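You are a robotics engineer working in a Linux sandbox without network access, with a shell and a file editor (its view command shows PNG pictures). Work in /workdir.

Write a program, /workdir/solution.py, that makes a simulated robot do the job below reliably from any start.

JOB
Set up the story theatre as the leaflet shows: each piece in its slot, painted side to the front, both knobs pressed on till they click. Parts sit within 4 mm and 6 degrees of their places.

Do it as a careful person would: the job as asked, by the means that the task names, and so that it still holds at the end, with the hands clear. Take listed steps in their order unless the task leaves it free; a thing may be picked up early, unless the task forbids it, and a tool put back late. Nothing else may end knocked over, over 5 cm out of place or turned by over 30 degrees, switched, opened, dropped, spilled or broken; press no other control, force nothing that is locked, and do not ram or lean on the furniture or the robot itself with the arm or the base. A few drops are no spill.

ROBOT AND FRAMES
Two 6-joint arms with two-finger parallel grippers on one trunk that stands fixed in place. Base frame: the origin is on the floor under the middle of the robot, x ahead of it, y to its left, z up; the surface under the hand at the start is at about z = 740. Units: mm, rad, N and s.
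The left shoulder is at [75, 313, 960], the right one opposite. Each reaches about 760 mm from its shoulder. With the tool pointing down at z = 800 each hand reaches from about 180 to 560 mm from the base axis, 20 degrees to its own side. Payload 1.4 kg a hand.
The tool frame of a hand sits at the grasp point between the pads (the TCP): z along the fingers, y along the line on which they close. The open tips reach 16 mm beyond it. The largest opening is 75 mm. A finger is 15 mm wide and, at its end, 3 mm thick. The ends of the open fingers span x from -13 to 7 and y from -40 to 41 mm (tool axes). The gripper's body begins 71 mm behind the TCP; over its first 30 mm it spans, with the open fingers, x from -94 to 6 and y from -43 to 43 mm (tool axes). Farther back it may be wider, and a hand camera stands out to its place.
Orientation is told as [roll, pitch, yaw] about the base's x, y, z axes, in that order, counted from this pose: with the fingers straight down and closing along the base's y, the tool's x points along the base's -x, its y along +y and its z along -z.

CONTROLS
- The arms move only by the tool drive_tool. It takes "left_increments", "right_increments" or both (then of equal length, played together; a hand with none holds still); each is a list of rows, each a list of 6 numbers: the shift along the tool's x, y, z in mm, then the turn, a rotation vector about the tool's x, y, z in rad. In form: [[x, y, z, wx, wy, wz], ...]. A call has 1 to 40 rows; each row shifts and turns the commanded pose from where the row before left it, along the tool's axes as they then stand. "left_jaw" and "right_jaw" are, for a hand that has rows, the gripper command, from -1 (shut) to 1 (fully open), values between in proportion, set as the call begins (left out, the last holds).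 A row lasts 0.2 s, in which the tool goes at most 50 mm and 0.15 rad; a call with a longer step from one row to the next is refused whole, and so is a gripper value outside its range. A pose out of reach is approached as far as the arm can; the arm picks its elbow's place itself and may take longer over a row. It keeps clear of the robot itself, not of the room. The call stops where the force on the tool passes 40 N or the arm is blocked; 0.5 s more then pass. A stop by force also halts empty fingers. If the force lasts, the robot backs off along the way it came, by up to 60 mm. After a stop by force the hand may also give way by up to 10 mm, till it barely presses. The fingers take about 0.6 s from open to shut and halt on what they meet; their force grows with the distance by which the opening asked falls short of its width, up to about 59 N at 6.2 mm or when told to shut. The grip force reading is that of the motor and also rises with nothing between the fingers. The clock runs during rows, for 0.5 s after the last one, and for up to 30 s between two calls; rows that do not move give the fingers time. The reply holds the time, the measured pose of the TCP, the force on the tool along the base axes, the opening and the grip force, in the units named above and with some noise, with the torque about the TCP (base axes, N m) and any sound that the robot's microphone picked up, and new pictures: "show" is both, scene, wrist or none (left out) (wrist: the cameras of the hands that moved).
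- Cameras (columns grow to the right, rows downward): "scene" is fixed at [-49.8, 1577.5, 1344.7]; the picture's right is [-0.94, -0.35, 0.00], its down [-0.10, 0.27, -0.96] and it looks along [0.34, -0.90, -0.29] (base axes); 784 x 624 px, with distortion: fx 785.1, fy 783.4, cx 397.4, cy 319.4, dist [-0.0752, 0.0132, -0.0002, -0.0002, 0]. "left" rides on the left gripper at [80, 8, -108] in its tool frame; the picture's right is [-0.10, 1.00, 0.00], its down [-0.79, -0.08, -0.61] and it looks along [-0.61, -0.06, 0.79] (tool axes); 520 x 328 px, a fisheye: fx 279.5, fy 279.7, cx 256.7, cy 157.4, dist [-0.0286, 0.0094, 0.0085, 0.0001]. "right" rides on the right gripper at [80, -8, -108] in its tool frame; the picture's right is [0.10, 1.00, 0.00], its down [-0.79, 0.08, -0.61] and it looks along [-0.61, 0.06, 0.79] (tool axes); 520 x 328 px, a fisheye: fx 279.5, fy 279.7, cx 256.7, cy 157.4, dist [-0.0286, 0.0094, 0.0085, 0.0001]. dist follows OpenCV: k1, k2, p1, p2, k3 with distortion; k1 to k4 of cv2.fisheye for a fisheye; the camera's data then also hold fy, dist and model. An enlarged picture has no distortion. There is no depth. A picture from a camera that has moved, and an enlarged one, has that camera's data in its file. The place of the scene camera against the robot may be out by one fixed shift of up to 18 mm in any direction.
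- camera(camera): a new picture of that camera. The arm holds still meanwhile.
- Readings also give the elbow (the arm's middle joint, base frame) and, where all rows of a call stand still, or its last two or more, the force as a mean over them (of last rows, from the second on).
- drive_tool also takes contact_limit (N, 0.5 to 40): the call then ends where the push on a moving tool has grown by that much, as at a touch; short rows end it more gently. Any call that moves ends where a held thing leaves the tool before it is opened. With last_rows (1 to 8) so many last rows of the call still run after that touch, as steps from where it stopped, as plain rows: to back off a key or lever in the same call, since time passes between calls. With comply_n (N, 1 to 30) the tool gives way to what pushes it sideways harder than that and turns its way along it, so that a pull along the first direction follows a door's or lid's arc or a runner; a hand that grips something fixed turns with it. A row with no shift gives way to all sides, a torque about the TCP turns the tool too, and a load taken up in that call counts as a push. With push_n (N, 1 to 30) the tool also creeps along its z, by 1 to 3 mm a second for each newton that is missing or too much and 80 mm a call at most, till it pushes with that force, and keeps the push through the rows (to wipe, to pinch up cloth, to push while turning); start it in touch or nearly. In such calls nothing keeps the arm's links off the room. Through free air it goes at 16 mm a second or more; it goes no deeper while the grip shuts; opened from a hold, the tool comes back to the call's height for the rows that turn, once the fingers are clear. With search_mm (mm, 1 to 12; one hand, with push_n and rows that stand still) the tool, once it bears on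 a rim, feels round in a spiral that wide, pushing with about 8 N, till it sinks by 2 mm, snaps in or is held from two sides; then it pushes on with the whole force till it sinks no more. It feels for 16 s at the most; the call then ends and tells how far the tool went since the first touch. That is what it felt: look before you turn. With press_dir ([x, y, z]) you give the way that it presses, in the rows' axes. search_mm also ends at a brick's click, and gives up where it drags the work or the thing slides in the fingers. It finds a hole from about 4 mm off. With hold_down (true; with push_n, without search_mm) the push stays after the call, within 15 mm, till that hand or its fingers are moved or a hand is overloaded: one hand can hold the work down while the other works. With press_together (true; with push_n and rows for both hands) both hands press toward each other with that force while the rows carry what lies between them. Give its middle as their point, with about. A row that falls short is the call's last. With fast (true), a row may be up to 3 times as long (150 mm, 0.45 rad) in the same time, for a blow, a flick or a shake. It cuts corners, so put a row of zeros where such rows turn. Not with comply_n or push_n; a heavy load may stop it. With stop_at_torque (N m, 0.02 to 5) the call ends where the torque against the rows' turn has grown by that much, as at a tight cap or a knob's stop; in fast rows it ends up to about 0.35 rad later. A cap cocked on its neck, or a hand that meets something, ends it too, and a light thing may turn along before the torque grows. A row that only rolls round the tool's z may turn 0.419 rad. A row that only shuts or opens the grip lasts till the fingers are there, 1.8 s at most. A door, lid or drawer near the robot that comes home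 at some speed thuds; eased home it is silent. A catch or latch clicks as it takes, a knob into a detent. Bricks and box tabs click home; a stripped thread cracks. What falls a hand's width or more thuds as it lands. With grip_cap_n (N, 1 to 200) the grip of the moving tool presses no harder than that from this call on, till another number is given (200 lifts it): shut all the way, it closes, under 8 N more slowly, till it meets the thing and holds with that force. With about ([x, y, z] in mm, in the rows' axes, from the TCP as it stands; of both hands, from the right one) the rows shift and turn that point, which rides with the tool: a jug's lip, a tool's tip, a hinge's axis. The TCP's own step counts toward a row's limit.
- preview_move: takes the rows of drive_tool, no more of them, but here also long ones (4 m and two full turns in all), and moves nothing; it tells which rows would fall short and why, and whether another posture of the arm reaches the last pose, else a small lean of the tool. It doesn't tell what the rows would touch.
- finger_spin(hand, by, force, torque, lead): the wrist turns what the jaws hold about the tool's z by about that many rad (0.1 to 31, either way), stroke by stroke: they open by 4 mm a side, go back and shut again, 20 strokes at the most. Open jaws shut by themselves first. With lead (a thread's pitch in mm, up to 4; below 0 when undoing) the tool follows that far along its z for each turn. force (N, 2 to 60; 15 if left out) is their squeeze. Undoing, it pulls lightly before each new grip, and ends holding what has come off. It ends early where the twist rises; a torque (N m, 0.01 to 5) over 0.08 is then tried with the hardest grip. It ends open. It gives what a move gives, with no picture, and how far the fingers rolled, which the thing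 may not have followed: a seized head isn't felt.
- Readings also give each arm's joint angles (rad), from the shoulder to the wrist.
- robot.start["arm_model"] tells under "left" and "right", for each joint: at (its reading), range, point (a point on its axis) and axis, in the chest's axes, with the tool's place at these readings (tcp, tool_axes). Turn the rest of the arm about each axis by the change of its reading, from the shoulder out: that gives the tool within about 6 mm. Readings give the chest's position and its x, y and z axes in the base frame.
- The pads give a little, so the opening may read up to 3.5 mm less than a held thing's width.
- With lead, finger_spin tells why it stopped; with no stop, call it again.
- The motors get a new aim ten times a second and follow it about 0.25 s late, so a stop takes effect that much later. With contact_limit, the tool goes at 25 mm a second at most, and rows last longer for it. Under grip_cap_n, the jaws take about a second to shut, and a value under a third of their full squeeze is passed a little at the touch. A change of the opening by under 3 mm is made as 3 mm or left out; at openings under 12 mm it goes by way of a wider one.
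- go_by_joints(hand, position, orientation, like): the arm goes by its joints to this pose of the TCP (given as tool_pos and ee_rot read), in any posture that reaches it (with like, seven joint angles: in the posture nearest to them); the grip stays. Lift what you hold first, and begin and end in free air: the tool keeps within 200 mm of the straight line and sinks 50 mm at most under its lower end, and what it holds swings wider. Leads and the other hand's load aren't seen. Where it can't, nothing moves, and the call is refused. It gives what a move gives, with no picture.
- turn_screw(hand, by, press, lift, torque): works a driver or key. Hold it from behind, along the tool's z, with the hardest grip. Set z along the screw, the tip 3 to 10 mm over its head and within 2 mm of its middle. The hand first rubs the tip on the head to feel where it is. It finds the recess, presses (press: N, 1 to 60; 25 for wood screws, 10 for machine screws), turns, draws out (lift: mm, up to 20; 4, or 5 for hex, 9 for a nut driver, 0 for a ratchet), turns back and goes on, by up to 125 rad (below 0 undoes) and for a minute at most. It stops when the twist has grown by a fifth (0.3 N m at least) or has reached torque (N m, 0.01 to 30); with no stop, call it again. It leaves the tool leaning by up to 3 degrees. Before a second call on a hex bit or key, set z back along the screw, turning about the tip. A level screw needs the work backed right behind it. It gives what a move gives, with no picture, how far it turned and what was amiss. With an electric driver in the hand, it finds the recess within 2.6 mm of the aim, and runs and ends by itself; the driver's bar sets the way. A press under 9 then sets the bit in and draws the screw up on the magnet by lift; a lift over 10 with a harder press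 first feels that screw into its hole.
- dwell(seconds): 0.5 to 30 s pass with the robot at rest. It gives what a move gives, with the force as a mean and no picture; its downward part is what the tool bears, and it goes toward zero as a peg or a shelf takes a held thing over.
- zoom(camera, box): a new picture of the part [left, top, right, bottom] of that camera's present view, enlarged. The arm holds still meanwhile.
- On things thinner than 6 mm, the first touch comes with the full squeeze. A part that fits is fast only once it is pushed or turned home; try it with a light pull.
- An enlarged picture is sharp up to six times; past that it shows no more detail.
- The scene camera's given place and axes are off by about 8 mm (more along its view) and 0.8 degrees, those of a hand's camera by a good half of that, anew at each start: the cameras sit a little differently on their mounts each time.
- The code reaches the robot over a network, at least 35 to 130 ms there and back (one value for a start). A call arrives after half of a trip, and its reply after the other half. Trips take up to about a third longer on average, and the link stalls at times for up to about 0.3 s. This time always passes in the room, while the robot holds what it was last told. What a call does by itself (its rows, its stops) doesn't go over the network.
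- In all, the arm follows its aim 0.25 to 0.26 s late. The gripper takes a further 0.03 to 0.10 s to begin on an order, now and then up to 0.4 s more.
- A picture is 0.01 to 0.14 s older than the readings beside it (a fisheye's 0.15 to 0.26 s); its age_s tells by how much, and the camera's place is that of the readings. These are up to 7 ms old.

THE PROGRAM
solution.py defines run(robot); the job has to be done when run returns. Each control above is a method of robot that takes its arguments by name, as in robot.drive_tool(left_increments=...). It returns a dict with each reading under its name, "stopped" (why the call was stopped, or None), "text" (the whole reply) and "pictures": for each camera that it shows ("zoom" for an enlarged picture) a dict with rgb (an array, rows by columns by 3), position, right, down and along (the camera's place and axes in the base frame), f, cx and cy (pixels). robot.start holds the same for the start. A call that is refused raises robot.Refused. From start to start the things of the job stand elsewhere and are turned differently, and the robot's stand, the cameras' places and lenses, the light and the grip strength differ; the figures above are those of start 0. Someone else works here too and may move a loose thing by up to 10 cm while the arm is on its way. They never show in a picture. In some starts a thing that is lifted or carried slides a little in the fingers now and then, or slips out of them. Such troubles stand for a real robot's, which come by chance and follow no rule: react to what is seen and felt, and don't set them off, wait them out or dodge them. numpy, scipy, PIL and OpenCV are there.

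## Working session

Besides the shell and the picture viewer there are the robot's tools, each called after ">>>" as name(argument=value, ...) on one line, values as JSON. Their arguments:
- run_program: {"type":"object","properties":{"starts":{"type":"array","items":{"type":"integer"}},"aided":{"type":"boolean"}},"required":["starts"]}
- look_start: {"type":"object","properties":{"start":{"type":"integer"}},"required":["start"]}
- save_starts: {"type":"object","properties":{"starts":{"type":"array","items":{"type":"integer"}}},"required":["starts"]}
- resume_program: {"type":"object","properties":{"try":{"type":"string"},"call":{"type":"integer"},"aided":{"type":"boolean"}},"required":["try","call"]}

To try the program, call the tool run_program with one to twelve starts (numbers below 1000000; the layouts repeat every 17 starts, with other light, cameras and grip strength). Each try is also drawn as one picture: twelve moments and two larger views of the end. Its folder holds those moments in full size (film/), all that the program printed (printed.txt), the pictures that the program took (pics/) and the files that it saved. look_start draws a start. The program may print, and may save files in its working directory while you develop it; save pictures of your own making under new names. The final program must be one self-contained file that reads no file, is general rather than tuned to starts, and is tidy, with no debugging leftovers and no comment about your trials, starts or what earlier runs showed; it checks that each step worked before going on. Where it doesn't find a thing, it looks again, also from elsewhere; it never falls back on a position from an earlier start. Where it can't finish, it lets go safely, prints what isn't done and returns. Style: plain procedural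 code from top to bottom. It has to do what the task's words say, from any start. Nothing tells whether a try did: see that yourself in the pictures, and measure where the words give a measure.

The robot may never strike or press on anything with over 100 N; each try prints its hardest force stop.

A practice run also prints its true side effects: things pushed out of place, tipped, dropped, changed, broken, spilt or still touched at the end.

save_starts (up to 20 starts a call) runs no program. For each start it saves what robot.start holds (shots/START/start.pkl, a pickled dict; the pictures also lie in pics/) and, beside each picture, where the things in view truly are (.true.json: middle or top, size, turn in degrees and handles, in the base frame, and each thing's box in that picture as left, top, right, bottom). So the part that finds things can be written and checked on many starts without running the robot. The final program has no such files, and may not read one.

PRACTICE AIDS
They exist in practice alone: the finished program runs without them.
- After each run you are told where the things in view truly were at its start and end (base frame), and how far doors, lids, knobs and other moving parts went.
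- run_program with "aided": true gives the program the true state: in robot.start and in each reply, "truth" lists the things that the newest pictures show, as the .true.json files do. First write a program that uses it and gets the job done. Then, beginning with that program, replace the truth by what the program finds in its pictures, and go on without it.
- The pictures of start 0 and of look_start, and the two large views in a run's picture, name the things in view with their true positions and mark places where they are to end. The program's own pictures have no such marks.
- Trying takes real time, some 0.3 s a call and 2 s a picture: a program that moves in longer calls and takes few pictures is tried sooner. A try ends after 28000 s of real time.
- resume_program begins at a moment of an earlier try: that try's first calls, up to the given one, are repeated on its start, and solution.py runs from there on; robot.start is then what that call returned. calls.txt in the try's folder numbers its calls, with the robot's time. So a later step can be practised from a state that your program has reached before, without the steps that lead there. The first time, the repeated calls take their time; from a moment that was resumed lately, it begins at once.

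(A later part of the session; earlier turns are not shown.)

>>> run_program(starts=[51,52,53,54,55,56,57,58,59,60,61,62])

```text
start 51: the program ran to its end; ended at 1205 s after 654 calls; force stops 0; side effects: none; picture: runs/022_start51/film.png
truly, at the start (base frame, mm): theatre stage middle [587.0, 11.0, 751.0], turned -81.0 degrees; toy sheep middle [372.0, 432.0, 767.0], turned -98.0 degrees; toy duck middle [361.0, 355.0, 766.0], turned -98.0 degrees; toy hare middle [351.0, 281.0, 773.0], turned -98.0 degrees; apple tree middle [442.0, 431.0, 797.0], turned -98.0 degrees; meadow gate middle [431.0, 347.0, 774.0], turned -98.0 degrees; toy barn middle [420.0, 263.0, 788.0], turned -98.0 degrees; meadow backdrop middle [589.0, 326.0, 812.0], turned -98.0 degrees; left stage curtain middle [517.0, 386.0, 810.0], turned -98.0 degrees; right stage curtain middle [503.0, 287.0, 810.0], turned -98.0 degrees; stage arch middle [389.0, -20.0, 760.0], turned -118.0 degrees; stage pillar middle [594.0, -327.0, 829.0], turned -93.0 degrees; stage pillar middle [590.0, -407.0, 829.0], turned -93.0 degrees; round knob middle [467.0, -246.0, 757.0], turned 58.0 degrees; round knob middle [450.0, -399.0, 757.0], turned -93.0 degrees; scenery board middle [475.0, 341.0, 748.0], turned -98.0 degrees
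truly, at the end (base frame, mm): theatre stage middle [386.0, -3.0, 751.0], turned -89.0 degrees; toy sheep middle [369.0, 45.0, 773.0], turned -88.0 degrees; toy duck middle [370.0, -5.0, 772.0], turned -89.0 degrees; toy hare middle [370.0, -52.0, 779.0], turned -89.0 degrees; apple tree middle [406.0, 65.0, 803.0], turned -89.0 degrees; meadow gate middle [407.0, -1.0, 780.0], turned -88.0 degrees; toy barn middle [409.0, -69.0, 794.0], turned -89.0 degrees; meadow backdrop middle [446.0, -3.0, 818.0], turned -89.0 degrees; left stage curtain middle [328.0, 85.0, 816.0], turned -89.0 degrees; right stage curtain middle [331.0, -93.0, 816.0], turned -89.0 degrees; stage arch middle [330.0, -5.0, 907.0], turned -89.0 degrees; stage pillar middle [327.0, 118.0, 831.0], turned 2.0 degrees; stage pillar middle [332.0, -126.0, 831.0], turned 1.0 degrees; round knob middle [332.0, -126.0, 914.0], turned 136.0 degrees; round knob middle [327.0, 118.0, 914.0], turned 19.0 degrees; scenery board middle [473.0, 339.0, 748.0], turned -97.0 degrees
The theatre is set up.
calls 654 sim 1204.5 real 1417 cpu 53

start 52: the program ran to its end; ended at 1221 s after 666 calls; force stops 0; side effects: none; picture: runs/022_start52/film.png
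truly, at the start (base frame, mm): theatre stage middle [358.0, -138.0, 751.0], turned 0.0 degrees; toy sheep middle [230.0, 281.0, 767.0], turned -84.0 degrees; toy duck middle [237.0, 203.0, 766.0], turned -84.0 degrees; toy hare middle [245.0, 129.0, 773.0], turned -84.0 degrees; apple tree middle [298.0, 296.0, 797.0], turned -84.0 degrees; meadow gate middle [307.0, 212.0, 774.0], turned -84.0 degrees; toy barn middle [315.0, 127.0, 788.0], turned -84.0 degrees; meadow backdrop middle [466.0, 228.0, 812.0], turned -84.0 degrees; left stage curtain middle [381.0, 270.0, 810.0], turned -84.0 degrees; right stage curtain middle [392.0, 170.0, 810.0], turned -84.0 degrees; stage arch middle [361.0, -342.0, 766.0], turned -10.0 degrees; stage pillar middle [418.0, -427.0, 829.0], turned -100.0 degrees; stage pillar middle [404.0, -506.0, 829.0], turned -100.0 degrees; round knob middle [280.0, -404.0, 757.0], turned -100.0 degrees; round knob middle [256.0, -443.0, 757.0], turned -52.0 degrees; theatre tray middle [348.0, -420.0, 750.0], turned -100.0 degrees
truly, at the end (base frame, mm): theatre stage middle [332.0, -76.0, 751.0], turned -88.0 degrees; toy sheep middle [314.0, -28.0, 773.0], turned -88.0 degrees; toy duck middle [316.0, -78.0, 772.0], turned -87.0 degrees; toy hare middle [318.0, -125.0, 779.0], turned -88.0 degrees; apple tree middle [351.0, -8.0, 803.0], turned -88.0 degrees; meadow gate middle [354.0, -73.0, 780.0], turned -88.0 degrees; toy barn middle [356.0, -141.0, 794.0], turned -88.0 degrees; meadow backdrop middle [392.0, -74.0, 818.0], turned -88.0 degrees; left stage curtain middle [273.0, 11.0, 816.0], turned -88.0 degrees; right stage curtain middle [279.0, -167.0, 816.0], turned -88.0 degrees; stage arch middle [276.0, -78.0, 907.0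], turned 92.0 degrees; stage pillar middle [271.0, 44.0, 831.0], turned 2.0 degrees; stage pillar middle [280.0, -200.0, 831.0], turned 2.0 degrees; round knob middle [280.0, -200.0, 914.0], turned -8.0 degrees; round knob middle [271.0, 44.0, 914.0], turned 98.0 degrees; theatre tray middle [348.0, -420.0, 750.0], turned -100.0 degrees
The theatre is set up.
calls 666 sim 1221.3 real 1529 cpu 49

start 53: the program ran to its end; ended at 1697 s after 1001 calls; force stops 0; side effects: none; picture: runs/022_start53/film.png
truly, at the start (base frame, mm): theatre stage middle [533.0, 52.0, 751.0], turned -84.0 degrees; toy sheep middle [337.0, 441.0, 767.0], turned -73.0 degrees; toy duck middle [360.0, 366.0, 766.0], turned -73.0 degrees; toy hare middle [382.0, 294.0, 773.0], turned -73.0 degrees; apple tree middle [402.0, 469.0, 797.0], turned -73.0 degrees; meadow gate middle [427.0, 387.0, 774.0], turned -73.0 degrees; toy barn middle [452.0, 306.0, 788.0], turned -73.0 degrees; meadow backdrop middle [580.0, 434.0, 812.0], turned -73.0 degrees; left stage curtain middle [489.0, 459.0, 810.0], turned -73.0 degrees; right stage curtain middle [518.0, 363.0, 810.0], turned -73.0 degrees; stage arch middle [284.0, -197.0, 760.0], turned 88.0 degrees; stage pillar middle [563.0, -261.0, 829.0], turned -91.0 degrees; stage pillar middle [562.0, -341.0, 829.0], turned -91.0 degrees; round knob middle [423.0, -260.0, 757.0], turned -91.0 degrees; round knob middle [416.0, -317.0, 757.0], turned 25.0 degrees; scenery board middle [470.0, 401.0, 748.0], turned -73.0 degrees
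truly, at the end (base frame, mm): theatre stage middle [332.0, 51.0, 751.0], turned -87.0 degrees; toy sheep middle [313.0, 98.0, 773.0], turned -86.0 degrees; toy duck middle [317.0, 48.0, 772.0], turned -87.0 degrees; toy hare middle [319.0, 2.0, 779.0], turned -87.0 degrees; apple tree middle [350.0, 120.0, 803.0], turned -86.0 degrees; meadow gate middle [354.0, 54.0, 780.0], turned -86.0 degrees; toy barn middle [358.0, -14.0, 794.0], turned -86.0 degrees; meadow backdrop middle [392.0, 54.0, 818.0], turned -87.0 degrees; left stage curtain middle [271.0, 136.0, 816.0], turned -87.0 degrees; right stage curtain middle [282.0, -42.0, 816.0], turned -85.0 degrees; stage arch middle [277.0, 47.0, 907.0], turned 93.0 degrees; stage pillar middle [269.0, 169.0, 831.0], turned 4.0 degrees; stage pillar middle [284.0, -75.0, 831.0], turned 3.0 degrees; round knob middle [284.0, -75.0, 914.0], turned 62.0 degrees; round knob middle [386.0, -175.0, 757.0], turned 53.0 degrees; scenery board middle [458.0, 409.0, 748.0], turned -77.0 degrees
Not in place: left knob (no place for the left camera).
calls 1001 sim 1697.2 real 2151 cpu 69

start 54: the program ran to its end; ended at 1529 s after 785 calls; force stops 0; side effects: none; picture: runs/022_start54/film.png
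truly, at the start (base frame, mm): theatre stage middle [318.0, 9.0, 751.0], turned -173.0 degrees; toy sheep middle [262.0, 484.0, 767.0], turned -100.0 degrees; toy duck middle [248.0, 407.0, 766.0], turned -100.0 degrees; toy hare middle [234.0, 333.0, 773.0], turned -100.0 degrees; apple tree middle [332.0, 479.0, 797.0], turned -100.0 degrees; meadow gate middle [317.0, 395.0, 774.0], turned -100.0 degrees; toy barn middle [302.0, 312.0, 788.0], turned -100.0 degrees; meadow backdrop middle [474.0, 366.0, 812.0], turned -100.0 degrees; left stage curtain middle [405.0, 430.0, 810.0], turned -100.0 degrees; right stage curtain middle [387.0, 332.0, 810.0], turned -100.0 degrees; stage arch middle [347.0, -188.0, 766.0], turned 0.0 degrees; stage pillar middle [417.0, -264.0, 829.0], turned -90.0 degrees; stage pillar middle [416.0, -344.0, 829.0], turned -90.0 degrees; round knob middle [277.0, -262.0, 757.0], turned -90.0 degrees; round knob middle [276.0, -342.0, 757.0], turned -90.0 degrees; theatre tray middle [347.0, -268.0, 750.0], turned -90.0 degrees
truly, at the end (base frame, mm): theatre stage middle [278.0, 49.0, 751.0], turned -113.0 degrees; toy sheep middle [282.0, 100.0, 773.0], turned -113.0 degrees; toy duck middle [263.0, 54.0, 772.0], turned -113.0 degrees; toy hare middle [245.0, 11.0, 779.0], turned -113.0 degrees; apple tree middle [325.0, 103.0, 803.0], turned -113.0 degrees; meadow gate middle [299.0, 42.0, 780.0], turned -113.0 degrees; toy barn middle [273.0, -20.0, 794.0], turned -113.0 degrees; meadow backdrop middle [333.0, 26.0, 818.0], turned -113.0 degrees; left stage curtain middle [261.0, 153.0, 816.0], turned -113.0 degrees; right stage curtain middle [192.0, -11.0, 816.0], turned -113.0 degrees; stage arch middle [347.0, -188.0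, 766.0], turned 0.0 degrees; stage pillar middle [274.0, 183.0, 831.0], turned -23.0 degrees; stage pillar middle [368.0, -74.0, 821.0], turned -88.0 degrees; round knob middle [277.0, -262.0, 757.0], turned -90.0 degrees; round knob middle [276.0, -342.0, 757.0], turned -90.0 degrees; scenery board middle [359.0, 386.0, 748.0], turned -98.0 degrees
Not in place: right pillar, arch, left knob, right knob (the right pillar cannot be handed over).
calls 785 sim 1528.6 real 2078 cpu 79

start 55: the program ran to its end; ended at 1372 s after 752 calls; force stops 0; side effects: none; picture: runs/022_start55/film.png
truly, at the start (base frame, mm): theatre stage middle [466.0, -43.0, 751.0], turned -161.0 degrees; toy sheep middle [389.0, 309.0, 767.0], turned -74.0 degrees; toy duck middle [410.0, 233.0, 766.0], turned -74.0 degrees; toy hare middle [430.0, 162.0, 773.0], turned -74.0 degrees; apple tree middle [454.0, 335.0, 797.0], turned -74.0 degrees; meadow gate middle [477.0, 254.0, 774.0], turned -74.0 degrees; toy barn middle [499.0, 172.0, 788.0], turned -74.0 degrees; meadow backdrop middle [631.0, 296.0, 812.0], turned -74.0 degrees; left stage curtain middle [540.0, 323.0, 810.0], turned -74.0 degrees; right stage curtain middle [567.0, 227.0, 810.0], turned -74.0 degrees; stage arch middle [447.0, -199.0, 760.0], turned 180.0 degrees; stage pillar middle [577.0, -358.0, 829.0], turned -89.0 degrees; stage pillar middle [579.0, -438.0, 829.0], turned -89.0 degrees; round knob middle [438.0, -361.0, 757.0], turned -89.0 degrees; round knob middle [439.0, -441.0, 757.0], turned -89.0 degrees; theatre tray middle [508.0, -365.0, 750.0], turned -89.0 degrees
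truly, at the end (base frame, mm): theatre stage middle [379.0, -58.0, 751.0], turned -90.0 degrees; toy sheep middle [364.0, -9.0, 773.0], turned -90.0 degrees; toy duck middle [363.0, -59.0, 772.0], turned -90.0 degrees; toy hare middle [363.0, -106.0, 779.0], turned -90.0 degrees; apple tree middle [401.0, 10.0, 803.0], turned -91.0 degrees; meadow gate middle [401.0, -56.0, 780.0], turned -90.0 degrees; toy barn middle [401.0, -124.0, 794.0], turned -90.0 degrees; meadow backdrop middle [439.0, -59.0, 818.0], turned -90.0 degrees; left stage curtain middle [324.0, 31.0, 816.0], turned -91.0 degrees; right stage curtain middle [323.0, -147.0, 816.0], turned -90.0 degrees; stage arch middle [323.0, -58.0, 907.0], turned -90.0 degrees; stage pillar middle [324.0, 64.0, 831.0], turned -1.0 degrees; stage pillar middle [322.0, -180.0, 831.0], turned -1.0 degrees; round knob middle [322.0, -180.0, 914.0], turned -35.0 degrees; round knob middle [324.0, 64.0, 914.0], turned 29.0 degrees; scenery board middle [504.0, 268.0, 748.0], turned -90.0 degrees
The theatre is set up.
calls 752 sim 1372.2 real 1747 cpu 54

start 56: the program ran to its end; ended at 1151 s after 612 calls; force stops 0; side effects: none; picture: runs/022_start56/film.png
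truly, at the start (base frame, mm): theatre stage middle [466.0, 6.0, 751.0], turned 136.0 degrees; toy sheep middle [313.0, 404.0, 767.0], turned -88.0 degrees; toy duck middle [316.0, 325.0, 766.0], turned -88.0 degrees; toy hare middle [319.0, 251.0, 773.0], turned -88.0 degrees; apple tree middle [383.0, 415.0, 797.0], turned -88.0 degrees; meadow gate middle [386.0, 330.0, 774.0], turned -88.0 degrees; toy barn middle [390.0, 245.0, 788.0], turned -88.0 degrees; meadow backdrop middle [546.0, 336.0, 812.0], turned -88.0 degrees; left stage curtain middle [464.0, 383.0, 810.0], turned -88.0 degrees; right stage curtain middle [468.0, 283.0, 810.0], turned -88.0 degrees; stage arch middle [460.0, -268.0, 766.0], turned 6.0 degrees; stage pillar middle [537.0, -335.0, 829.0], turned -84.0 degrees; stage pillar middle [545.0, -415.0, 829.0], turned -84.0 degrees; round knob middle [382.0, -318.0, 757.0], turned 130.0 degrees; round knob middle [389.0, -375.0, 757.0], turned -37.0 degrees; scenery board middle [431.0, 332.0, 748.0], turned -88.0 degrees
truly, at the end (base frame, mm): theatre stage middle [333.0, 6.0, 751.0], turned -91.0 degrees; toy sheep middle [317.0, 55.0, 773.0], turned -91.0 degrees; toy duck middle [317.0, 5.0, 772.0], turned -90.0 degrees; toy hare middle [316.0, -42.0, 779.0], turned -90.0 degrees; apple tree middle [356.0, 74.0, 803.0], turned -90.0 degrees; meadow gate middle [355.0, 8.0, 780.0], turned -91.0 degrees; toy barn middle [354.0, -60.0, 794.0], turned -90.0 degrees; meadow backdrop middle [393.0, 5.0, 818.0], turned -91.0 degrees; left stage curtain middle [278.0, 95.0, 816.0], turned -91.0 degrees; right stage curtain middle [276.0, -82.0, 816.0], turned -90.0 degrees; stage arch middle [277.0, 7.0, 907.0], turned 89.0 degrees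; stage pillar middle [278.0, 128.0, 831.0], turned 0.0 degrees; stage pillar middle [275.0, -115.0, 831.0], turned -1.0 degrees; round knob middle [275.0, -115.0, 914.0], turned -157.0 degrees; round knob middle [278.0, 128.0, 914.0], turned 95.0 degrees; scenery board middle [434.0, 329.0, 748.0], turned -87.0 degrees
The theatre is set up.
calls 612 sim 1150.8 real 1441 cpu 44

start 57: the program ran to its end; ended at 1548 s after 881 calls; force stops 0; side effects: none; picture: runs/022_start57/film.png
truly, at the start (base frame, mm): theatre stage middle [375.0, -52.0, 751.0], turned 32.0 degrees; toy sheep middle [351.0, 350.0, 767.0], turned -93.0 degrees; toy duck middle [347.0, 272.0, 766.0], turned -93.0 degrees; toy hare middle [343.0, 198.0, 773.0], turned -93.0 degrees; apple tree middle [421.0, 355.0, 797.0], turned -93.0 degrees; meadow gate middle [417.0, 270.0, 774.0], turned -93.0 degrees; toy barn middle [412.0, 185.0, 788.0], turned -93.0 degrees; meadow backdrop middle [577.0, 261.0, 812.0], turned -93.0 degrees; left stage curtain middle [499.0, 315.0, 810.0], turned -93.0 degrees; right stage curtain middle [494.0, 216.0, 810.0], turned -93.0 degrees; stage arch middle [376.0, -324.0, 766.0], turned 18.0 degrees; stage pillar middle [465.0, -374.0, 829.0], turned -72.0 degrees; stage pillar middle [490.0, -450.0, 829.0], turned -72.0 degrees; round knob middle [332.0, -417.0, 757.0], turned -72.0 degrees; round knob middle [357.0, -493.0, 757.0], turned -72.0 degrees; theatre tray middle [400.0, -400.0, 750.0], turned -72.0 degrees
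truly, at the end (base frame, mm): theatre stage middle [341.0, -12.0, 751.0], turned -88.0 degrees; toy sheep middle [323.0, 36.0, 773.0], turned -87.0 degrees; toy duck middle [325.0, -15.0, 772.0], turned -88.0 degrees; toy hare middle [327.0, -61.0, 779.0], turned -87.0 degrees; apple tree middle [360.0, 57.0, 803.0], turned -88.0 degrees; meadow gate middle [362.0, -9.0, 780.0], turned -87.0 degrees; toy barn middle [366.0, -77.0, 794.0], turned -87.0 degrees; meadow backdrop middle [401.0, -10.0, 818.0], turned -87.0 degrees; left stage curtain middle [281.0, 74.0, 816.0], turned -88.0 degrees; right stage curtain middle [288.0, -104.0, 816.0], turned -88.0 degrees; stage arch middle [285.0, -14.0, 907.0], turned 92.0 degrees; stage pillar middle [279.0, 107.0, 831.0], turned 2.0 degrees; stage pillar middle [290.0, -136.0, 831.0], turned 2.0 degrees; round knob middle [290.0, -136.0, 914.0], turned 19.0 degrees; round knob middle [279.0, 107.0, 914.0], turned 82.0 degrees; theatre tray middle [400.0, -401.0, 750.0], turned -72.0 degrees
The theatre is set up.
calls 881 sim 1547.7 real 2079 cpu 58

start 58: the program ran to its end; ended at 1223 s after 684 calls; force stops 0; side effects: none; picture: runs/022_start58/film.png
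truly, at the start (base frame, mm): theatre stage middle [409.0, 51.0, 751.0], turned 171.0 degrees; toy sheep middle [290.0, 423.0, 767.0], turned -76.0 degrees; toy duck middle [309.0, 347.0, 766.0], turned -76.0 degrees; toy hare middle [326.0, 274.0, 773.0], turned -76.0 degrees; apple tree middle [356.0, 447.0, 797.0], turned -76.0 degrees; meadow gate middle [376.0, 365.0, 774.0], turned -76.0 degrees; toy barn middle [397.0, 282.0, 788.0], turned -76.0 degrees; meadow backdrop middle [532.0, 403.0, 812.0], turned -76.0 degrees; left stage curtain middle [442.0, 433.0, 810.0], turned -76.0 degrees; right stage curtain middle [466.0, 336.0, 810.0], turned -76.0 degrees; stage arch middle [450.0, -167.0, 766.0], turned 6.0 degrees; stage pillar middle [527.0, -234.0, 829.0], turned -84.0 degrees; stage pillar middle [535.0, -314.0, 829.0], turned -84.0 degrees; round knob middle [387.0, -248.0, 757.0], turned -84.0 degrees; round knob middle [387.0, -288.0, 757.0], turned 126.0 degrees; scenery board middle [420.0, 376.0, 748.0], turned -76.0 degrees
truly, at the end (base frame, mm): theatre stage middle [345.0, 60.0, 751.0], turned -89.0 degrees; toy sheep middle [328.0, 109.0, 773.0], turned -88.0 degrees; toy duck middle [329.0, 58.0, 772.0], turned -89.0 degrees; toy hare middle [329.0, 12.0, 779.0], turned -89.0 degrees; apple tree middle [366.0, 129.0, 803.0], turned -89.0 degrees; meadow gate middle [367.0, 63.0, 780.0], turned -89.0 degrees; toy barn middle [367.0, -5.0, 794.0], turned -89.0 degrees; meadow backdrop middle [405.0, 61.0, 818.0], turned -89.0 degrees; left stage curtain middle [287.0, 148.0, 816.0], turned -89.0 degrees; right stage curtain middle [290.0, -29.0, 816.0], turned -89.0 degrees; stage arch middle [289.0, 60.0, 907.0], turned 91.0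 degrees; stage pillar middle [287.0, 182.0, 831.0], turned 1.0 degrees; stage pillar middle [290.0, -62.0, 831.0], turned 1.0 degrees; round knob middle [287.0, 182.0, 914.0], turned 25.0 degrees; round knob middle [290.0, -62.0, 914.0], turned -144.0 degrees; scenery board middle [420.0, 376.0, 748.0], turned -76.0 degrees
The theatre is set up.
calls 684 sim 1223.4 real 1671 cpu 49

start 59: the program ran to its end; ended at 1505 s after 865 calls; force stops 0; side effects: none; picture: runs/022_start59/film.png
truly, at the start (base frame, mm): theatre stage middle [570.0, -38.0, 751.0], turned 179.0 degrees; toy sheep middle [385.0, 347.0, 767.0], turned -97.0 degrees; toy duck middle [376.0, 269.0, 766.0], turned -97.0 degrees; toy hare middle [367.0, 195.0, 773.0], turned -97.0 degrees; apple tree middle [456.0, 346.0, 797.0], turned -97.0 degrees; meadow gate middle [446.0, 262.0, 774.0], turned -97.0 degrees; toy barn middle [436.0, 178.0, 788.0], turned -97.0 degrees; meadow backdrop middle [605.0, 243.0, 812.0], turned -97.0 degrees; left stage curtain middle [531.0, 302.0, 810.0], turned -97.0 degrees; right stage curtain middle [519.0, 203.0, 810.0], turned -97.0 degrees; stage arch middle [388.0, -40.0, 760.0], turned 91.0 degrees; stage pillar middle [550.0, -324.0, 829.0], turned -89.0 degrees; stage pillar middle [551.0, -404.0, 829.0], turned -89.0 degrees; round knob middle [410.0, -325.0, 757.0], turned -89.0 degrees; round knob middle [425.0, -410.0, 757.0], turned 40.0 degrees; theatre tray middle [480.0, -330.0, 750.0], turned -89.0 degrees
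truly, at the end (base frame, mm): theatre stage middle [382.0, 3.0, 751.0], turned -94.0 degrees; toy sheep middle [370.0, 53.0, 773.0], turned -94.0 degrees; toy duck middle [367.0, 3.0, 772.0], turned -94.0 degrees; toy hare middle [363.0, -44.0, 779.0], turned -94.0 degrees; apple tree middle [409.0, 70.0, 803.0], turned -94.0 degrees; meadow gate middle [404.0, 4.0, 780.0], turned -94.0 degrees; toy barn middle [400.0, -64.0, 794.0], turned -94.0 degrees; meadow backdrop middle [442.0, -1.0, 818.0], turned -94.0 degrees; left stage curtain middle [333.0, 96.0, 816.0], turned -94.0 degrees; right stage curtain middle [320.0, -81.0, 816.0], turned -94.0 degrees; stage arch middle [326.0, 7.0, 907.0], turned 86.0 degrees; stage pillar middle [335.0, 129.0, 831.0], turned -4.0 degrees; stage pillar middle [318.0, -114.0, 831.0], turned -3.0 degrees; round knob middle [318.0, -114.0, 914.0], turned -4.0 degrees; round knob middle [335.0, 129.0, 914.0], turned 139.0 degrees; theatre tray middle [480.0, -330.0, 750.0], turned -89.0 degrees
The theatre is set up.
calls 865 sim 1505.0 real 1898 cpu 60

start 60: the program ran to its end; ended at 1571 s after 893 calls; force stops 0; side effects: none; picture: runs/022_start60/film.png
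truly, at the start (base frame, mm): theatre stage middle [531.0, 152.0, 751.0], turned 179.0 degrees; toy sheep middle [318.0, 517.0, 767.0], turned -87.0 degrees; toy duck middle [322.0, 439.0, 766.0], turned -87.0 degrees; toy hare middle [326.0, 364.0, 773.0], turned -87.0 degrees; apple tree middle [387.0, 529.0, 797.0], turned -87.0 degrees; meadow gate middle [392.0, 444.0, 774.0], turned -87.0 degrees; toy barn middle [397.0, 359.0, 788.0], turned -87.0 degrees; meadow backdrop middle [552.0, 453.0, 812.0], turned -87.0 degrees; left stage curtain middle [469.0, 498.0, 810.0], turned -87.0 degrees; right stage curtain middle [475.0, 398.0, 810.0], turned -87.0 degrees; stage arch middle [311.0, 96.0, 760.0], turned -93.0 degrees; stage pillar middle [544.0, -222.0, 829.0], turned -80.0 degrees; stage pillar middle [558.0, -301.0, 829.0], turned -80.0 degrees; round knob middle [401.0, -212.0, 757.0], turned -44.0 degrees; round knob middle [421.0, -326.0, 757.0], turned -80.0 degrees; scenery board middle [437.0, 446.0, 748.0], turned -87.0 degrees
truly, at the end (base frame, mm): theatre stage middle [337.0, 62.0, 751.0], turned -91.0 degrees; toy sheep middle [322.0, 111.0, 773.0], turned -91.0 degrees; toy duck middle [321.0, 61.0, 772.0], turned -91.0 degrees; toy hare middle [320.0, 14.0, 779.0], turned -91.0 degrees; apple tree middle [360.0, 130.0, 803.0], turned -91.0 degrees; meadow gate middle [359.0, 64.0, 780.0], turned -91.0 degrees; toy barn middle [358.0, -4.0, 794.0], turned -91.0 degrees; meadow backdrop middle [397.0, 61.0, 818.0], turned -91.0 degrees; left stage curtain middle [282.0, 152.0, 816.0], turned -91.0 degrees; right stage curtain middle [279.0, -26.0, 816.0], turned -90.0 degrees; stage arch middle [281.0, 63.0, 907.0], turned -91.0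 degrees; stage pillar middle [283.0, 185.0, 831.0], turned -1.0 degrees; stage pillar middle [278.0, -59.0, 831.0], turned -1.0 degrees; round knob middle [278.0, -59.0, 914.0], turned 74.0 degrees; round knob middle [283.0, 185.0, 914.0], turned -14.0 degrees; scenery board middle [439.0, 446.0, 748.0], turned -88.0 degrees
The theatre is set up.
calls 893 sim 1571.5 real 1987 cpu 68

start 61: the program ran to its end; ended at 1387 s after 584 calls; force stops 1, the hardest at 40 N; side effects: none; picture: runs/022_start61/film.png
truly, at the start (base frame, mm): theatre stage middle [380.0, 89.0, 751.0], turned 34.0 degrees; toy sheep middle [312.0, 553.0, 767.0], turned -105.0 degrees; toy duck middle [292.0, 478.0, 766.0], turned -105.0 degrees; toy hare middle [273.0, 406.0, 773.0], turned -105.0 degrees; apple tree middle [382.0, 543.0, 797.0], turned -105.0 degrees; meadow gate middle [360.0, 461.0, 774.0], turned -105.0 degrees; toy barn middle [338.0, 379.0, 788.0], turned -105.0 degrees; meadow backdrop middle [515.0, 420.0, 812.0], turned -105.0 degrees; left stage curtain middle [450.0, 489.0, 810.0], turned -105.0 degrees; right stage curtain middle [425.0, 393.0, 810.0], turned -105.0 degrees; stage arch middle [411.0, -134.0, 766.0], turned 0.0 degrees; stage pillar middle [481.0, -209.0, 829.0], turned -90.0 degrees; stage pillar middle [481.0, -289.0, 829.0], turned -90.0 degrees; round knob middle [333.0, -178.0, 757.0], turned 28.0 degrees; round knob middle [341.0, -289.0, 757.0], turned -90.0 degrees; scenery board middle [404.0, 450.0, 748.0], turned -105.0 degrees
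truly, at the end (base frame, mm): theatre stage middle [232.0, -92.0, 751.0], turned -103.0 degrees; toy sheep middle [227.0, -41.0, 773.0], turned -103.0 degrees; toy duck middle [216.0, -90.0, 772.0], turned -102.0 degrees; toy hare middle [205.0, -135.0, 779.0], turned -103.0 degrees; apple tree middle [268.0, -30.0, 803.0], turned -103.0 degrees; meadow gate middle [254.0, -95.0, 780.0], turned -102.0 degrees; toy barn middle [239.0, -161.0, 794.0], turned -103.0 degrees; meadow backdrop middle [403.0, 235.0, 753.0], turned 139.0 degrees; left stage curtain middle [344.0, -89.0, 744.0], turned 0.0 degrees; right stage curtain middle [393.0, 26.0, 744.0], turned 22.0 degrees; stage arch middle [365.0, -268.0, 766.0], turned 22.0 degrees; stage pillar middle [458.0, -312.0, 829.0], turned -68.0 degrees; stage pillar middle [488.0, -387.0, 829.0], turned -68.0 degrees; round knob middle [309.0, -338.0, 757.0], turned 49.0 degrees; round knob middle [358.0, -439.0, 757.0], turned -68.0 degrees; scenery board middle [405.0, 445.0, 748.0], turned -107.0 degrees
Not in place: backdrop, left curtain, right curtain, left pillar, right pillar, arch, left knob, right knob (the grip on the backdrop is wrong; no place for the right camera; the right curtain is not seen in the fingers).
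calls 584 sim 1386.8 real 1792 cpu 521

start 62: the program ran to its end; ended at 1927 s after 1119 calls; force stops 0; side effects: none; picture: runs/022_start62/film.png
truly, at the start (base frame, mm): theatre stage middle [546.0, 81.0, 751.0], turned -8.0 degrees; toy sheep middle [398.0, 417.0, 767.0], turned -84.0 degrees; toy duck middle [406.0, 339.0, 766.0], turned -84.0 degrees; toy hare middle [414.0, 265.0, 773.0], turned -84.0 degrees; apple tree middle [467.0, 432.0, 797.0], turned -84.0 degrees; meadow gate middle [476.0, 348.0, 774.0], turned -84.0 degrees; toy barn middle [484.0, 263.0, 788.0], turned -84.0 degrees; meadow backdrop middle [635.0, 364.0, 812.0], turned -84.0 degrees; left stage curtain middle [550.0, 405.0, 810.0], turned -84.0 degrees; right stage curtain middle [560.0, 306.0, 810.0], turned -84.0 degrees; stage arch middle [550.0, -130.0, 766.0], turned -14.0 degrees; stage pillar middle [599.0, -220.0, 829.0], turned -104.0 degrees; stage pillar middle [580.0, -297.0, 829.0], turned -104.0 degrees; round knob middle [464.0, -186.0, 757.0], turned -104.0 degrees; round knob middle [444.0, -264.0, 757.0], turned -104.0 degrees; theatre tray middle [530.0, -208.0, 750.0], turned -104.0 degrees
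truly, at the end (base frame, mm): theatre stage middle [378.0, 128.0, 751.0], turned -91.0 degrees; toy sheep middle [363.0, 177.0, 773.0], turned -91.0 degrees; toy duck middle [362.0, 126.0, 772.0], turned -91.0 degrees; toy hare middle [362.0, 80.0, 779.0], turned -91.0 degrees; apple tree middle [401.0, 195.0, 803.0], turned -91.0 degrees; meadow gate middle [400.0, 130.0, 780.0], turned -91.0 degrees; toy barn middle [399.0, 62.0, 794.0], turned -91.0 degrees; meadow backdrop middle [438.0, 127.0, 818.0], turned -91.0 degrees; left stage curtain middle [324.0, 218.0, 816.0], turned -91.0 degrees; right stage curtain middle [321.0, 40.0, 816.0], turned -91.0 degrees; stage arch middle [327.0, 139.0, 919.0], turned 91.0 degrees; stage pillar middle [324.0, 255.0, 832.0], turned -1.0 degrees; stage pillar middle [321.0, 7.0, 831.0], turned -1.0 degrees; round knob middle [344.0, -119.0, 751.0], turned -34.0 degrees; round knob middle [547.0, 202.0, 751.0], turned 120.0 degrees; scenery board middle [498.0, 397.0, 748.0], turned -91.0 degrees
Not in place: left knob, right knob (the left knob does not go into its place; the right knob is not seen in the fingers).
calls 1119 sim 1926.7 real 2598 cpu 93
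```

```bash
cd /workdir && cp -r src src_022 && cat lg.sh && for i in 51 52 53 54 55 56 57 58 59 60 61 62; do echo "== $i: $(grep -c TROUBLE runs/022_start$i/log.txt)"; grep TROUBLE runs/022_start$i/log.txt | cut -c1-90 | head -12; done
```

```text
# usage: sh lg.sh run-dir [pattern]
grep -v "sight\|thing\|loose\|find\|fingers\|checkpoint\|at grasp\|lifted\| key\|opened\|grasp .*\[0, 0" runs/$1/log.txt | cut -c1-${2:-150}
== 51: 0
== 52: 1
[571] TROUBLE the left knob cannot be handed over
== 53: 20
[629] TROUBLE no place for the left camera
[630] TROUBLE no place for the left camera
[631] TROUBLE no place for the left camera
[632] TROUBLE no place for the left camera
[633] TROUBLE no place for the left camera
[634] TROUBLE no place for the left camera
[635] TROUBLE no place for the left camera
[636] TROUBLE no place for the left camera
[761] TROUBLE the right knob does not go into its place
[771] TROUBLE the right knob cannot be handed over
[896] TROUBLE the right knob does not go into its place
[906] TROUBLE the right knob cannot be handed over
== 54: 9
[101] TROUBLE the duck cannot be handed over
[595] TROUBLE the stage is not where it had been
[623] TROUBLE the stage is not where it had been
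[652] TROUBLE the stage is not where it had been
[682] TROUBLE the stage is not where it had been
[711] TROUBLE the stage is not where it had been
[741] TROUBLE the stage is not where it had been
[771] TROUBLE the stage is not where it had been
[783] TROUBLE the right pillar cannot be handed over
== 55: 2
[659] TROUBLE the left knob cannot be handed over
[676] TROUBLE the left knob cannot be handed over
== 56: 0
== 57: 1
[818] TROUBLE the left knob cannot be handed over
== 58: 0
== 59: 0
== 60: 4
[805] TROUBLE the right knob does not go into its place
[815] TROUBLE the right knob cannot be handed over
[833] TROUBLE the right knob cannot be handed over
[850] TROUBLE the right knob cannot be handed over
== 61: 40
[326] TROUBLE the stage is not where it had been
[346] TROUBLE the backdrop cannot be handed over
[367] TROUBLE the backdrop cannot be handed over
[393] TROUBLE the backdrop cannot be handed over
[406] TROUBLE the backdrop is not where it had been
[425] TROUBLE the grip on the backdrop is wrong
[428] TROUBLE the backdrop has moved
[439] TROUBLE the grip on the backdrop is wrong
[439] TROUBLE the stage has no room to slide
[439] TROUBLE the stage has no room to slide
[439] TROUBLE the stage has no room to slide
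[439] TROUBLE the stage has no room to slide
== 62: 16
[730] TROUBLE the left knob is not seen in the fingers
[742] TROUBLE the stage is not where it had been
[755] TROUBLE the left knob cannot be handed over
[773] TROUBLE the stage is not where it had been
[783] TROUBLE the stage is not where it had been
[900] TROUBLE the left knob does not go into its place
[910] TROUBLE the left knob cannot be handed over
[1043] TROUBLE the left knob does not go into its place
[1071] TROUBLE the right knob cannot be handed over
[1085] TROUBLE the right knob is not seen in the fingers
[1089] TROUBLE the right knob is not seen in the fingers
[1093] TROUBLE the right knob is not seen in the fingers
```

```bash
cd /workdir && sh lg.sh 022_start53 170 | awk -F'[][]' '$2>=600 && $2<=790' | head -150
```

```text
[601] measured arch [ 1.13 -0.03 21.58  0.01 -1.78 -0.48] 242.25
[604] over 1 [ True False] [ 0.29  0.2   0.06 -0.1   0.11 -0.11]
[605]  peck [-2.69  1.28 19.67  0.21 -1.6   0.09] [ 0.8   1.66 -0.3 ] None
[606]  peck [-2.56  1.1  14.94  0.21 -1.73  0.08] [1.41 2.43 1.62] None
[607]  peck [-2.58  0.74 10.92  0.1  -1.74  0.04] [-0.13  0.62  1.89] None
[609] measured arch [-0.8   1.24 10.56  0.2  -1.88  0.04] 244.78
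[610] pressed [ 0.65  0.75 -0.43  0.55 -0.4  -0.3 ] [-0.27 -0.22 11.29] None
[612] measured arch [-0.69  0.34  0.37  0.56 -0.13 -0.42] 243.79
[616] placed arch [-0.65  1.92  0.56 -0.6  -0.03 -0.5 ] [0.5  0.62]
[616] grasp right left knob [0.23, -30, 3.0, 0.4, 0.4]
[624] shut 19.8 [-1.35 -0.75  0.1   0.17 -0.04  0.5 ]
[629] TROUBLE no place for the left camera
[630] TROUBLE no place for the left camera
[631] TROUBLE no place for the left camera
[632] TROUBLE no place for the left camera
[633] TROUBLE no place for the left camera
[634] TROUBLE no place for the left camera
[635] TROUBLE no place for the left camera
[636] TROUBLE no place for the left camera
[645] grasp right right knob [0.39, -12, 0.0, 0.39, 0.39]
[654] shut 19.2 [ 0.35 -0.33  0.51  0.16 -0.44  0.25]
[659] measured right knob [-3.27  9.04 41.45  0.71 -0.5  -0.96] 
[662] measured right knob [ 3.27 -2.   16.25 -0.   -0.76  0.31] 
[668] over -1 [False False] [-0.52  0.56 -0.13 -0.04 -0.06  0.05]
[669]  peck [ 0.84  0.06  9.2  -0.09 -0.18 -0.08] [0.06 1.29 1.72] None
[670]  peck [ 0.84  0.05  9.21 -0.09 -0.18 -0.08] [1.28 2.52 4.4 ] None
[672] measured right knob [-0.08 -2.64 10.02 -0.11 -0.1   0.16] 
[675] measured right knob [-1.75 -0.16 12.55  0.01  0.33 -0.12] 
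[679] over -1 [False False] [-0.55  0.2   0.15  0.12  0.07 -0.15]
[680]  peck [-0.34  0.3   9.7  -0.03 -0.19  0.12] [-2.14 -1.91  1.9 ] None
[681]  peck [-0.21  0.69  9.71 -0.04 -0.19  0.11] [-1.91 -0.93  4.72] None
[683] measured right knob [-0.48  0.85 10.29 -0.01 -0.16  0.18] 
[686] measured right knob [-0.32  0.41 10.84  0.21  0.05  0.22] 
[688] over 1 [False False] [-0.5  -0.19 -0.35 -0.02 -0.09 -0.11]
[689]  peck [-0.11  0.06 10.73  0.21  0.26  0.14] [3.7  3.89 4.06] None
[691] measured right knob [-0.38  0.64 10.49  0.23  0.24  0.16] 
[694] measured right knob [ 0.74 -0.43 13.2   0.05 -0.2   0.16] 
[698] over 1 [False False] [ 0.51 -0.07 -0.36  0.01 -0.06 -0.09]
[699]  peck [ 0.02 -0.5  10.65  0.06  0.01  0.03] [2.89 1.5  3.69] None
[701] measured right knob [ 1.   -0.64 10.48  0.07  0.01 -0.08] 
[704] measured right knob [-2.2   0.45 12.49  0.16  0.38 -0.09] 
[706] over -1 [False False] [ 0.14  0.17 -0.31  0.01 -0.04 -0.08]
[707]  peck [-0.25 -0.03 10.37  0.05 -0.   -0.04] [-0.63 -1.    2.91] None
[709] measured right knob [-0.17 -0.07 10.31  0.06  0.04 -0.06] 
[712] measured right knob [-0.81 -0.07 11.45  0.06  0.13  0.1 ] 
[715] over -1 [False False] [-0.12  0.1  -0.29  0.04  0.05  0.04]
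[716]  peck [ 0.87 -0.13  9.95 -0.05 -0.12 -0.06] [-0.36 -0.33  3.07] None
[717]  peck [ 0.83 -0.25  9.96 -0.05 -0.12 -0.06] [-0.3  -0.51  4.25] None
[719] measured right knob [ 0.46 -0.18 10.28 -0.04 -0.08 -0.02] 
[722] measured right knob [-1.37  0.29 12.25  0.01  0.1  -0.03] 
[728] over 1 [False False] [-0.72  0.41  0.12  0.02 -0.05  0.  ]
[729]  peck [-0.75  0.09 10.55  0.05  0.01 -0.01] [0.59 1.   4.57] None
[731] measured right knob [ 0.31 -0.23 10.24  0.07  0.06 -0.28] 
[734] measured right knob [-2.58  0.8  13.13  0.    0.35 -0.04] 
[736] over 1 [False False] [ 0.29 -0.58 -0.23  0.2   0.22  0.  ]
[737]  peck [ 0.95 -0.04 10.27 -0.13 -0.23 -0.03] [1.4  1.81 3.57] None
[739] measured right knob [ 0.61 -0.08 10.29 -0.1  -0.17  0.03] 
[742] measured right knob [-0.33  0.11 11.83  0.05 -0.    0.05] 
[748] over -1 [False False] [ 0.59 -0.72  0.06  0.02  0.08  0.01]
[749]  peck [ 0.62 -0.84 10.22 -0.06 -0.06  0.1 ] [0.98 1.55 3.64] None
[751] measured right knob [ 1.02 -0.2  10.29 -0.04 -0.06  0.03] 
[754] measured right knob [-2.14  0.69 12.78  0.09  0.44  0.07] 
[758] over -1 [False False] [-0.2  -0.24 -0.16  0.05 -0.01  0.02]
[759]  peck [ 0.18  0.18 10.51  0.04 -0.03 -0.03] [1.39 2.   4.27] None
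[761] measured right knob [-0.44 -0.71 10.54  0.05  0.04  0.11] 
[761] TROUBLE the right knob does not go into its place
[766] wider r tray 6 0.66 0.66 [-0.22  0.12 -0.  ]
[766] wider r tray 3 0.66 0.66 [ 0.19 -0.11  0.  ]
[771] TROUBLE the right knob cannot be handed over
[771] grasp right right knob [0.46, -12, 0.0, 0.39, 0.38]
[779] shut 19.8 [-0.58  1.31 -0.06 -0.22  0.06 -0.38]
[785] measured right knob [ 1.36  1.84 41.99  0.37 -0.21 -0.12] 
[788] measured right knob [ 1.09 -0.17 16.09  0.05  0.06  0.04] 
```

```bash
cd /workdir && sh lg.sh 022_start53 170 | awk -F'[][]' '$2>=890' | grep -v "peck\|over\|measured" | head -40; echo; sh lg.sh 022_start54 170 | awk -F'[][]' '$2>=88 && $2<=104 || $2>=500 && $2<=630' | head -120
```

```text
[896] TROUBLE the right knob does not go into its place
[906] grasp right right knob [0.51, -6, 0.0, 0.4, 0.39]
[909] wider r tray 6 0.68 0.63 [0.04 0.06 0.  ]
[909] wider r tray 3 0.68 0.62 [ 0.11 -0.2  -0.  ]
[912] wider r tray 6 0.65 0.62 [ 0.14 -0.15 -0.  ]
[912] wider r tray 3 0.65 0.62 [0.49 0.86 0.  ]
[914] shut 19.2 [ 0.04 -0.49  0.95  0.37 -0.11  0.01]
[923] wider r stage 6 0.7 0.68 [-0.1  0.   0. ]
[923] wider r stage 3 0.7 0.69 [ 0.47 -0.08 -0.  ]
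[929] wider r stage 6 0.71 0.72 [ 0.3   0.27 -0.  ]
[929] wider r stage 3 0.71 0.7 [-0.21  0.01  0.  ]
[932] wider r stage 6 0.67 0.69 [-1.09  0.23  0.  ]
[932] wider r stage 3 0.67 0.71 [ 0.65 -0.28 -0.  ]
[938] wider r stage 6 0.69 0.67 [0.24 0.07 0.  ]
[938] wider r stage 3 0.69 0.69 [-0.02 -0.02 -0.  ]
[952] wider r stage 6 0.7 0.68 [-0.32 -0.77  0.  ]
[952] wider r stage 3 0.7 0.68 [-0.01  0.12  0.  ]
[964] knob 6 [ 0.85  2.24  2.58  0.77 -0.26 -0.07] [2.27 1.2  7.95] None
[965] knob 10 [ 1.33  1.82  1.98  0.65 -0.06 -0.15] [-0.6  -0.64 11.91] None
[966] knob 14 [-0.4   1.04  1.33  0.13 -0.18  0.16] [ 0.14 -1.6  15.25] None
[966]    TEXT heard: snap
[967] knob 18 [ 0.31  1.69 -0.02  0.33 -0.18 -0.03] [-0.5  -1.32 18.49] None
[970] grasp right left knob [0.23, -30, 3.0, 0.4, 0.4]
[979] shut 19.8 [-1.44 -0.07  0.22 -0.1  -0.48 -0.21]
[983] TROUBLE no place for the left camera
[984] TROUBLE no place for the left camera
[986] TROUBLE no place for the left camera
[987] TROUBLE no place for the left camera
[988] TROUBLE no place for the left camera
[989] TROUBLE no place for the left camera
[990] TROUBLE no place for the left camera
[991] TROUBLE no place for the left camera

[92] shut 7.1 [-0.21 -0.02  0.58 -0.12  0.17  0.12]
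[101] TROUBLE the duck cannot be handed over
[501] measured right curtain [ 0.24 -0.07  0.16 -0.57 -0.21  0.79] 
[505] placed right curtain [ 0.27 -0.24 -0.17 -0.03 -0.26  0.72] [-0.17 -0.17]
[505] way board 7 17.04
[505] pinch left [  3.85 -80.    11.27  23.49  -0.   178.46] 61.6 6 7 7
[513] over [ 0.47  0.77  0.71  0.03 -0.05  0.31]
[515] in [-1.13 -0.86 -2.14  0.35 -0.1   0.03] None
[516] pinched 61.1
[517] slid [ 0.4  -2.3  -0.15 -0.32 -0.43  1.86] [-1.96 -2.36  0.88] None
[520] now [366.51 382.05 -99.61] [ 368.41  382.59 -101.77]
[520] grasp right left pillar [0.29, -36, 0.0, 0.45, 0.38]
[528] shut 21.1 [-0.96 -0.13  0.77  0.03 -0.16 -0.06]
[535] wider r stage 6 0.58 0.56 [ 1.46  0.84 -0.  ]
[535] wider r stage 3 0.58 0.59 [-1.39 -0.69  0.  ]
[535] wider lz stage 6 0.69 0.82 [ 0.27 -1.34 -0.  ]
[535] measured left pillar [ 3.16 -8.84 45.89 -1.51  0.11  0.6 ] 
[539] corner (-1, 1) 10.52 [3.59 4.43 0.53]
[551] measured left pillar [ -0.27   2.2   13.58 -11.93  -3.21  -1.22] 
[551]   true [0.57 0.33 0.01]
[555] pressed [ 0.36  3.12  0.39  0.87 -0.13 -0.38] [-4.57 -9.78  7.37] None
[557] measured left pillar [ 0.01  1.34  0.65  0.09  0.09 -0.65] 
[561] placed left pillar [-0.15  1.37  0.51  0.68  0.2  -1.03] [0.51 0.51]
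[561] grasp right right pillar [0.42, -12, 0.0, 0.43, 0.42]
[567] wider r tray 6 0.72 0.79 [ 0.19 -0.12 -0.  ]
[567] wider r tray 3 0.72 0.73 [-0.46  0.58  0.  ]
[569] shut 21.1 [-1.32  0.57  0.71 -0.01 -0.14  0.01]
[575] measured right pillar [-0.08  1.21 48.38  1.26  0.02 -0.6 ] 
[578] corner (1, 1) 10.52 [3.32 2.31 1.17]
[590] measured right pillar [  0.37   2.05   8.13 -13.38   4.34   0.18] 
[590]   true [ 0.63  0.96 -5.66]
[595] wider r stage 6 0.33 0.41 [ 1.41 -1.71  0.01]
[595] wider r stage 3 0.33 0.4 [-3.99  4.25  0.03]
[595] wider lz stage 6 0.33 0.35 [2.12 1.56 0.  ]
[595] wider lz stage 3 0.33 0.32 [-3.56 -0.42  0.04]
[595] TROUBLE the stage is not where it had been
[602] measured right pillar [-3.12  2.49 47.85 -0.05  1.34  0.68] 
[605] corner (1, 1) 10.52 [2.63 3.75 1.35]
[618] measured right pillar [  0.7    2.29   8.84 -15.19   4.67   0.4 ] 
[618]   true [ 0.4   1.12 -5.1 ]
[623] wider r stage 6 0.34 0.38 [ 1.33 -2.46  0.02]
[623] wider r stage 3 0.34 0.32 [-3.92  3.77  0.04]
[623] wider lz stage 6 0.27 0.32 [ 3.45  1.68 -0.  ]
[623] wider lz stage 3 0.27 0.28 [ 0.16 -5.6  -0.01]
[623] TROUBLE the stage is not where it had been
[626] wider l tray 6 0.7 0.7 [ 0.01 -0.31  0.  ]
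[626] wider l tray 3 0.7 0.69 [-1.56  8.93 -0.  ]
```

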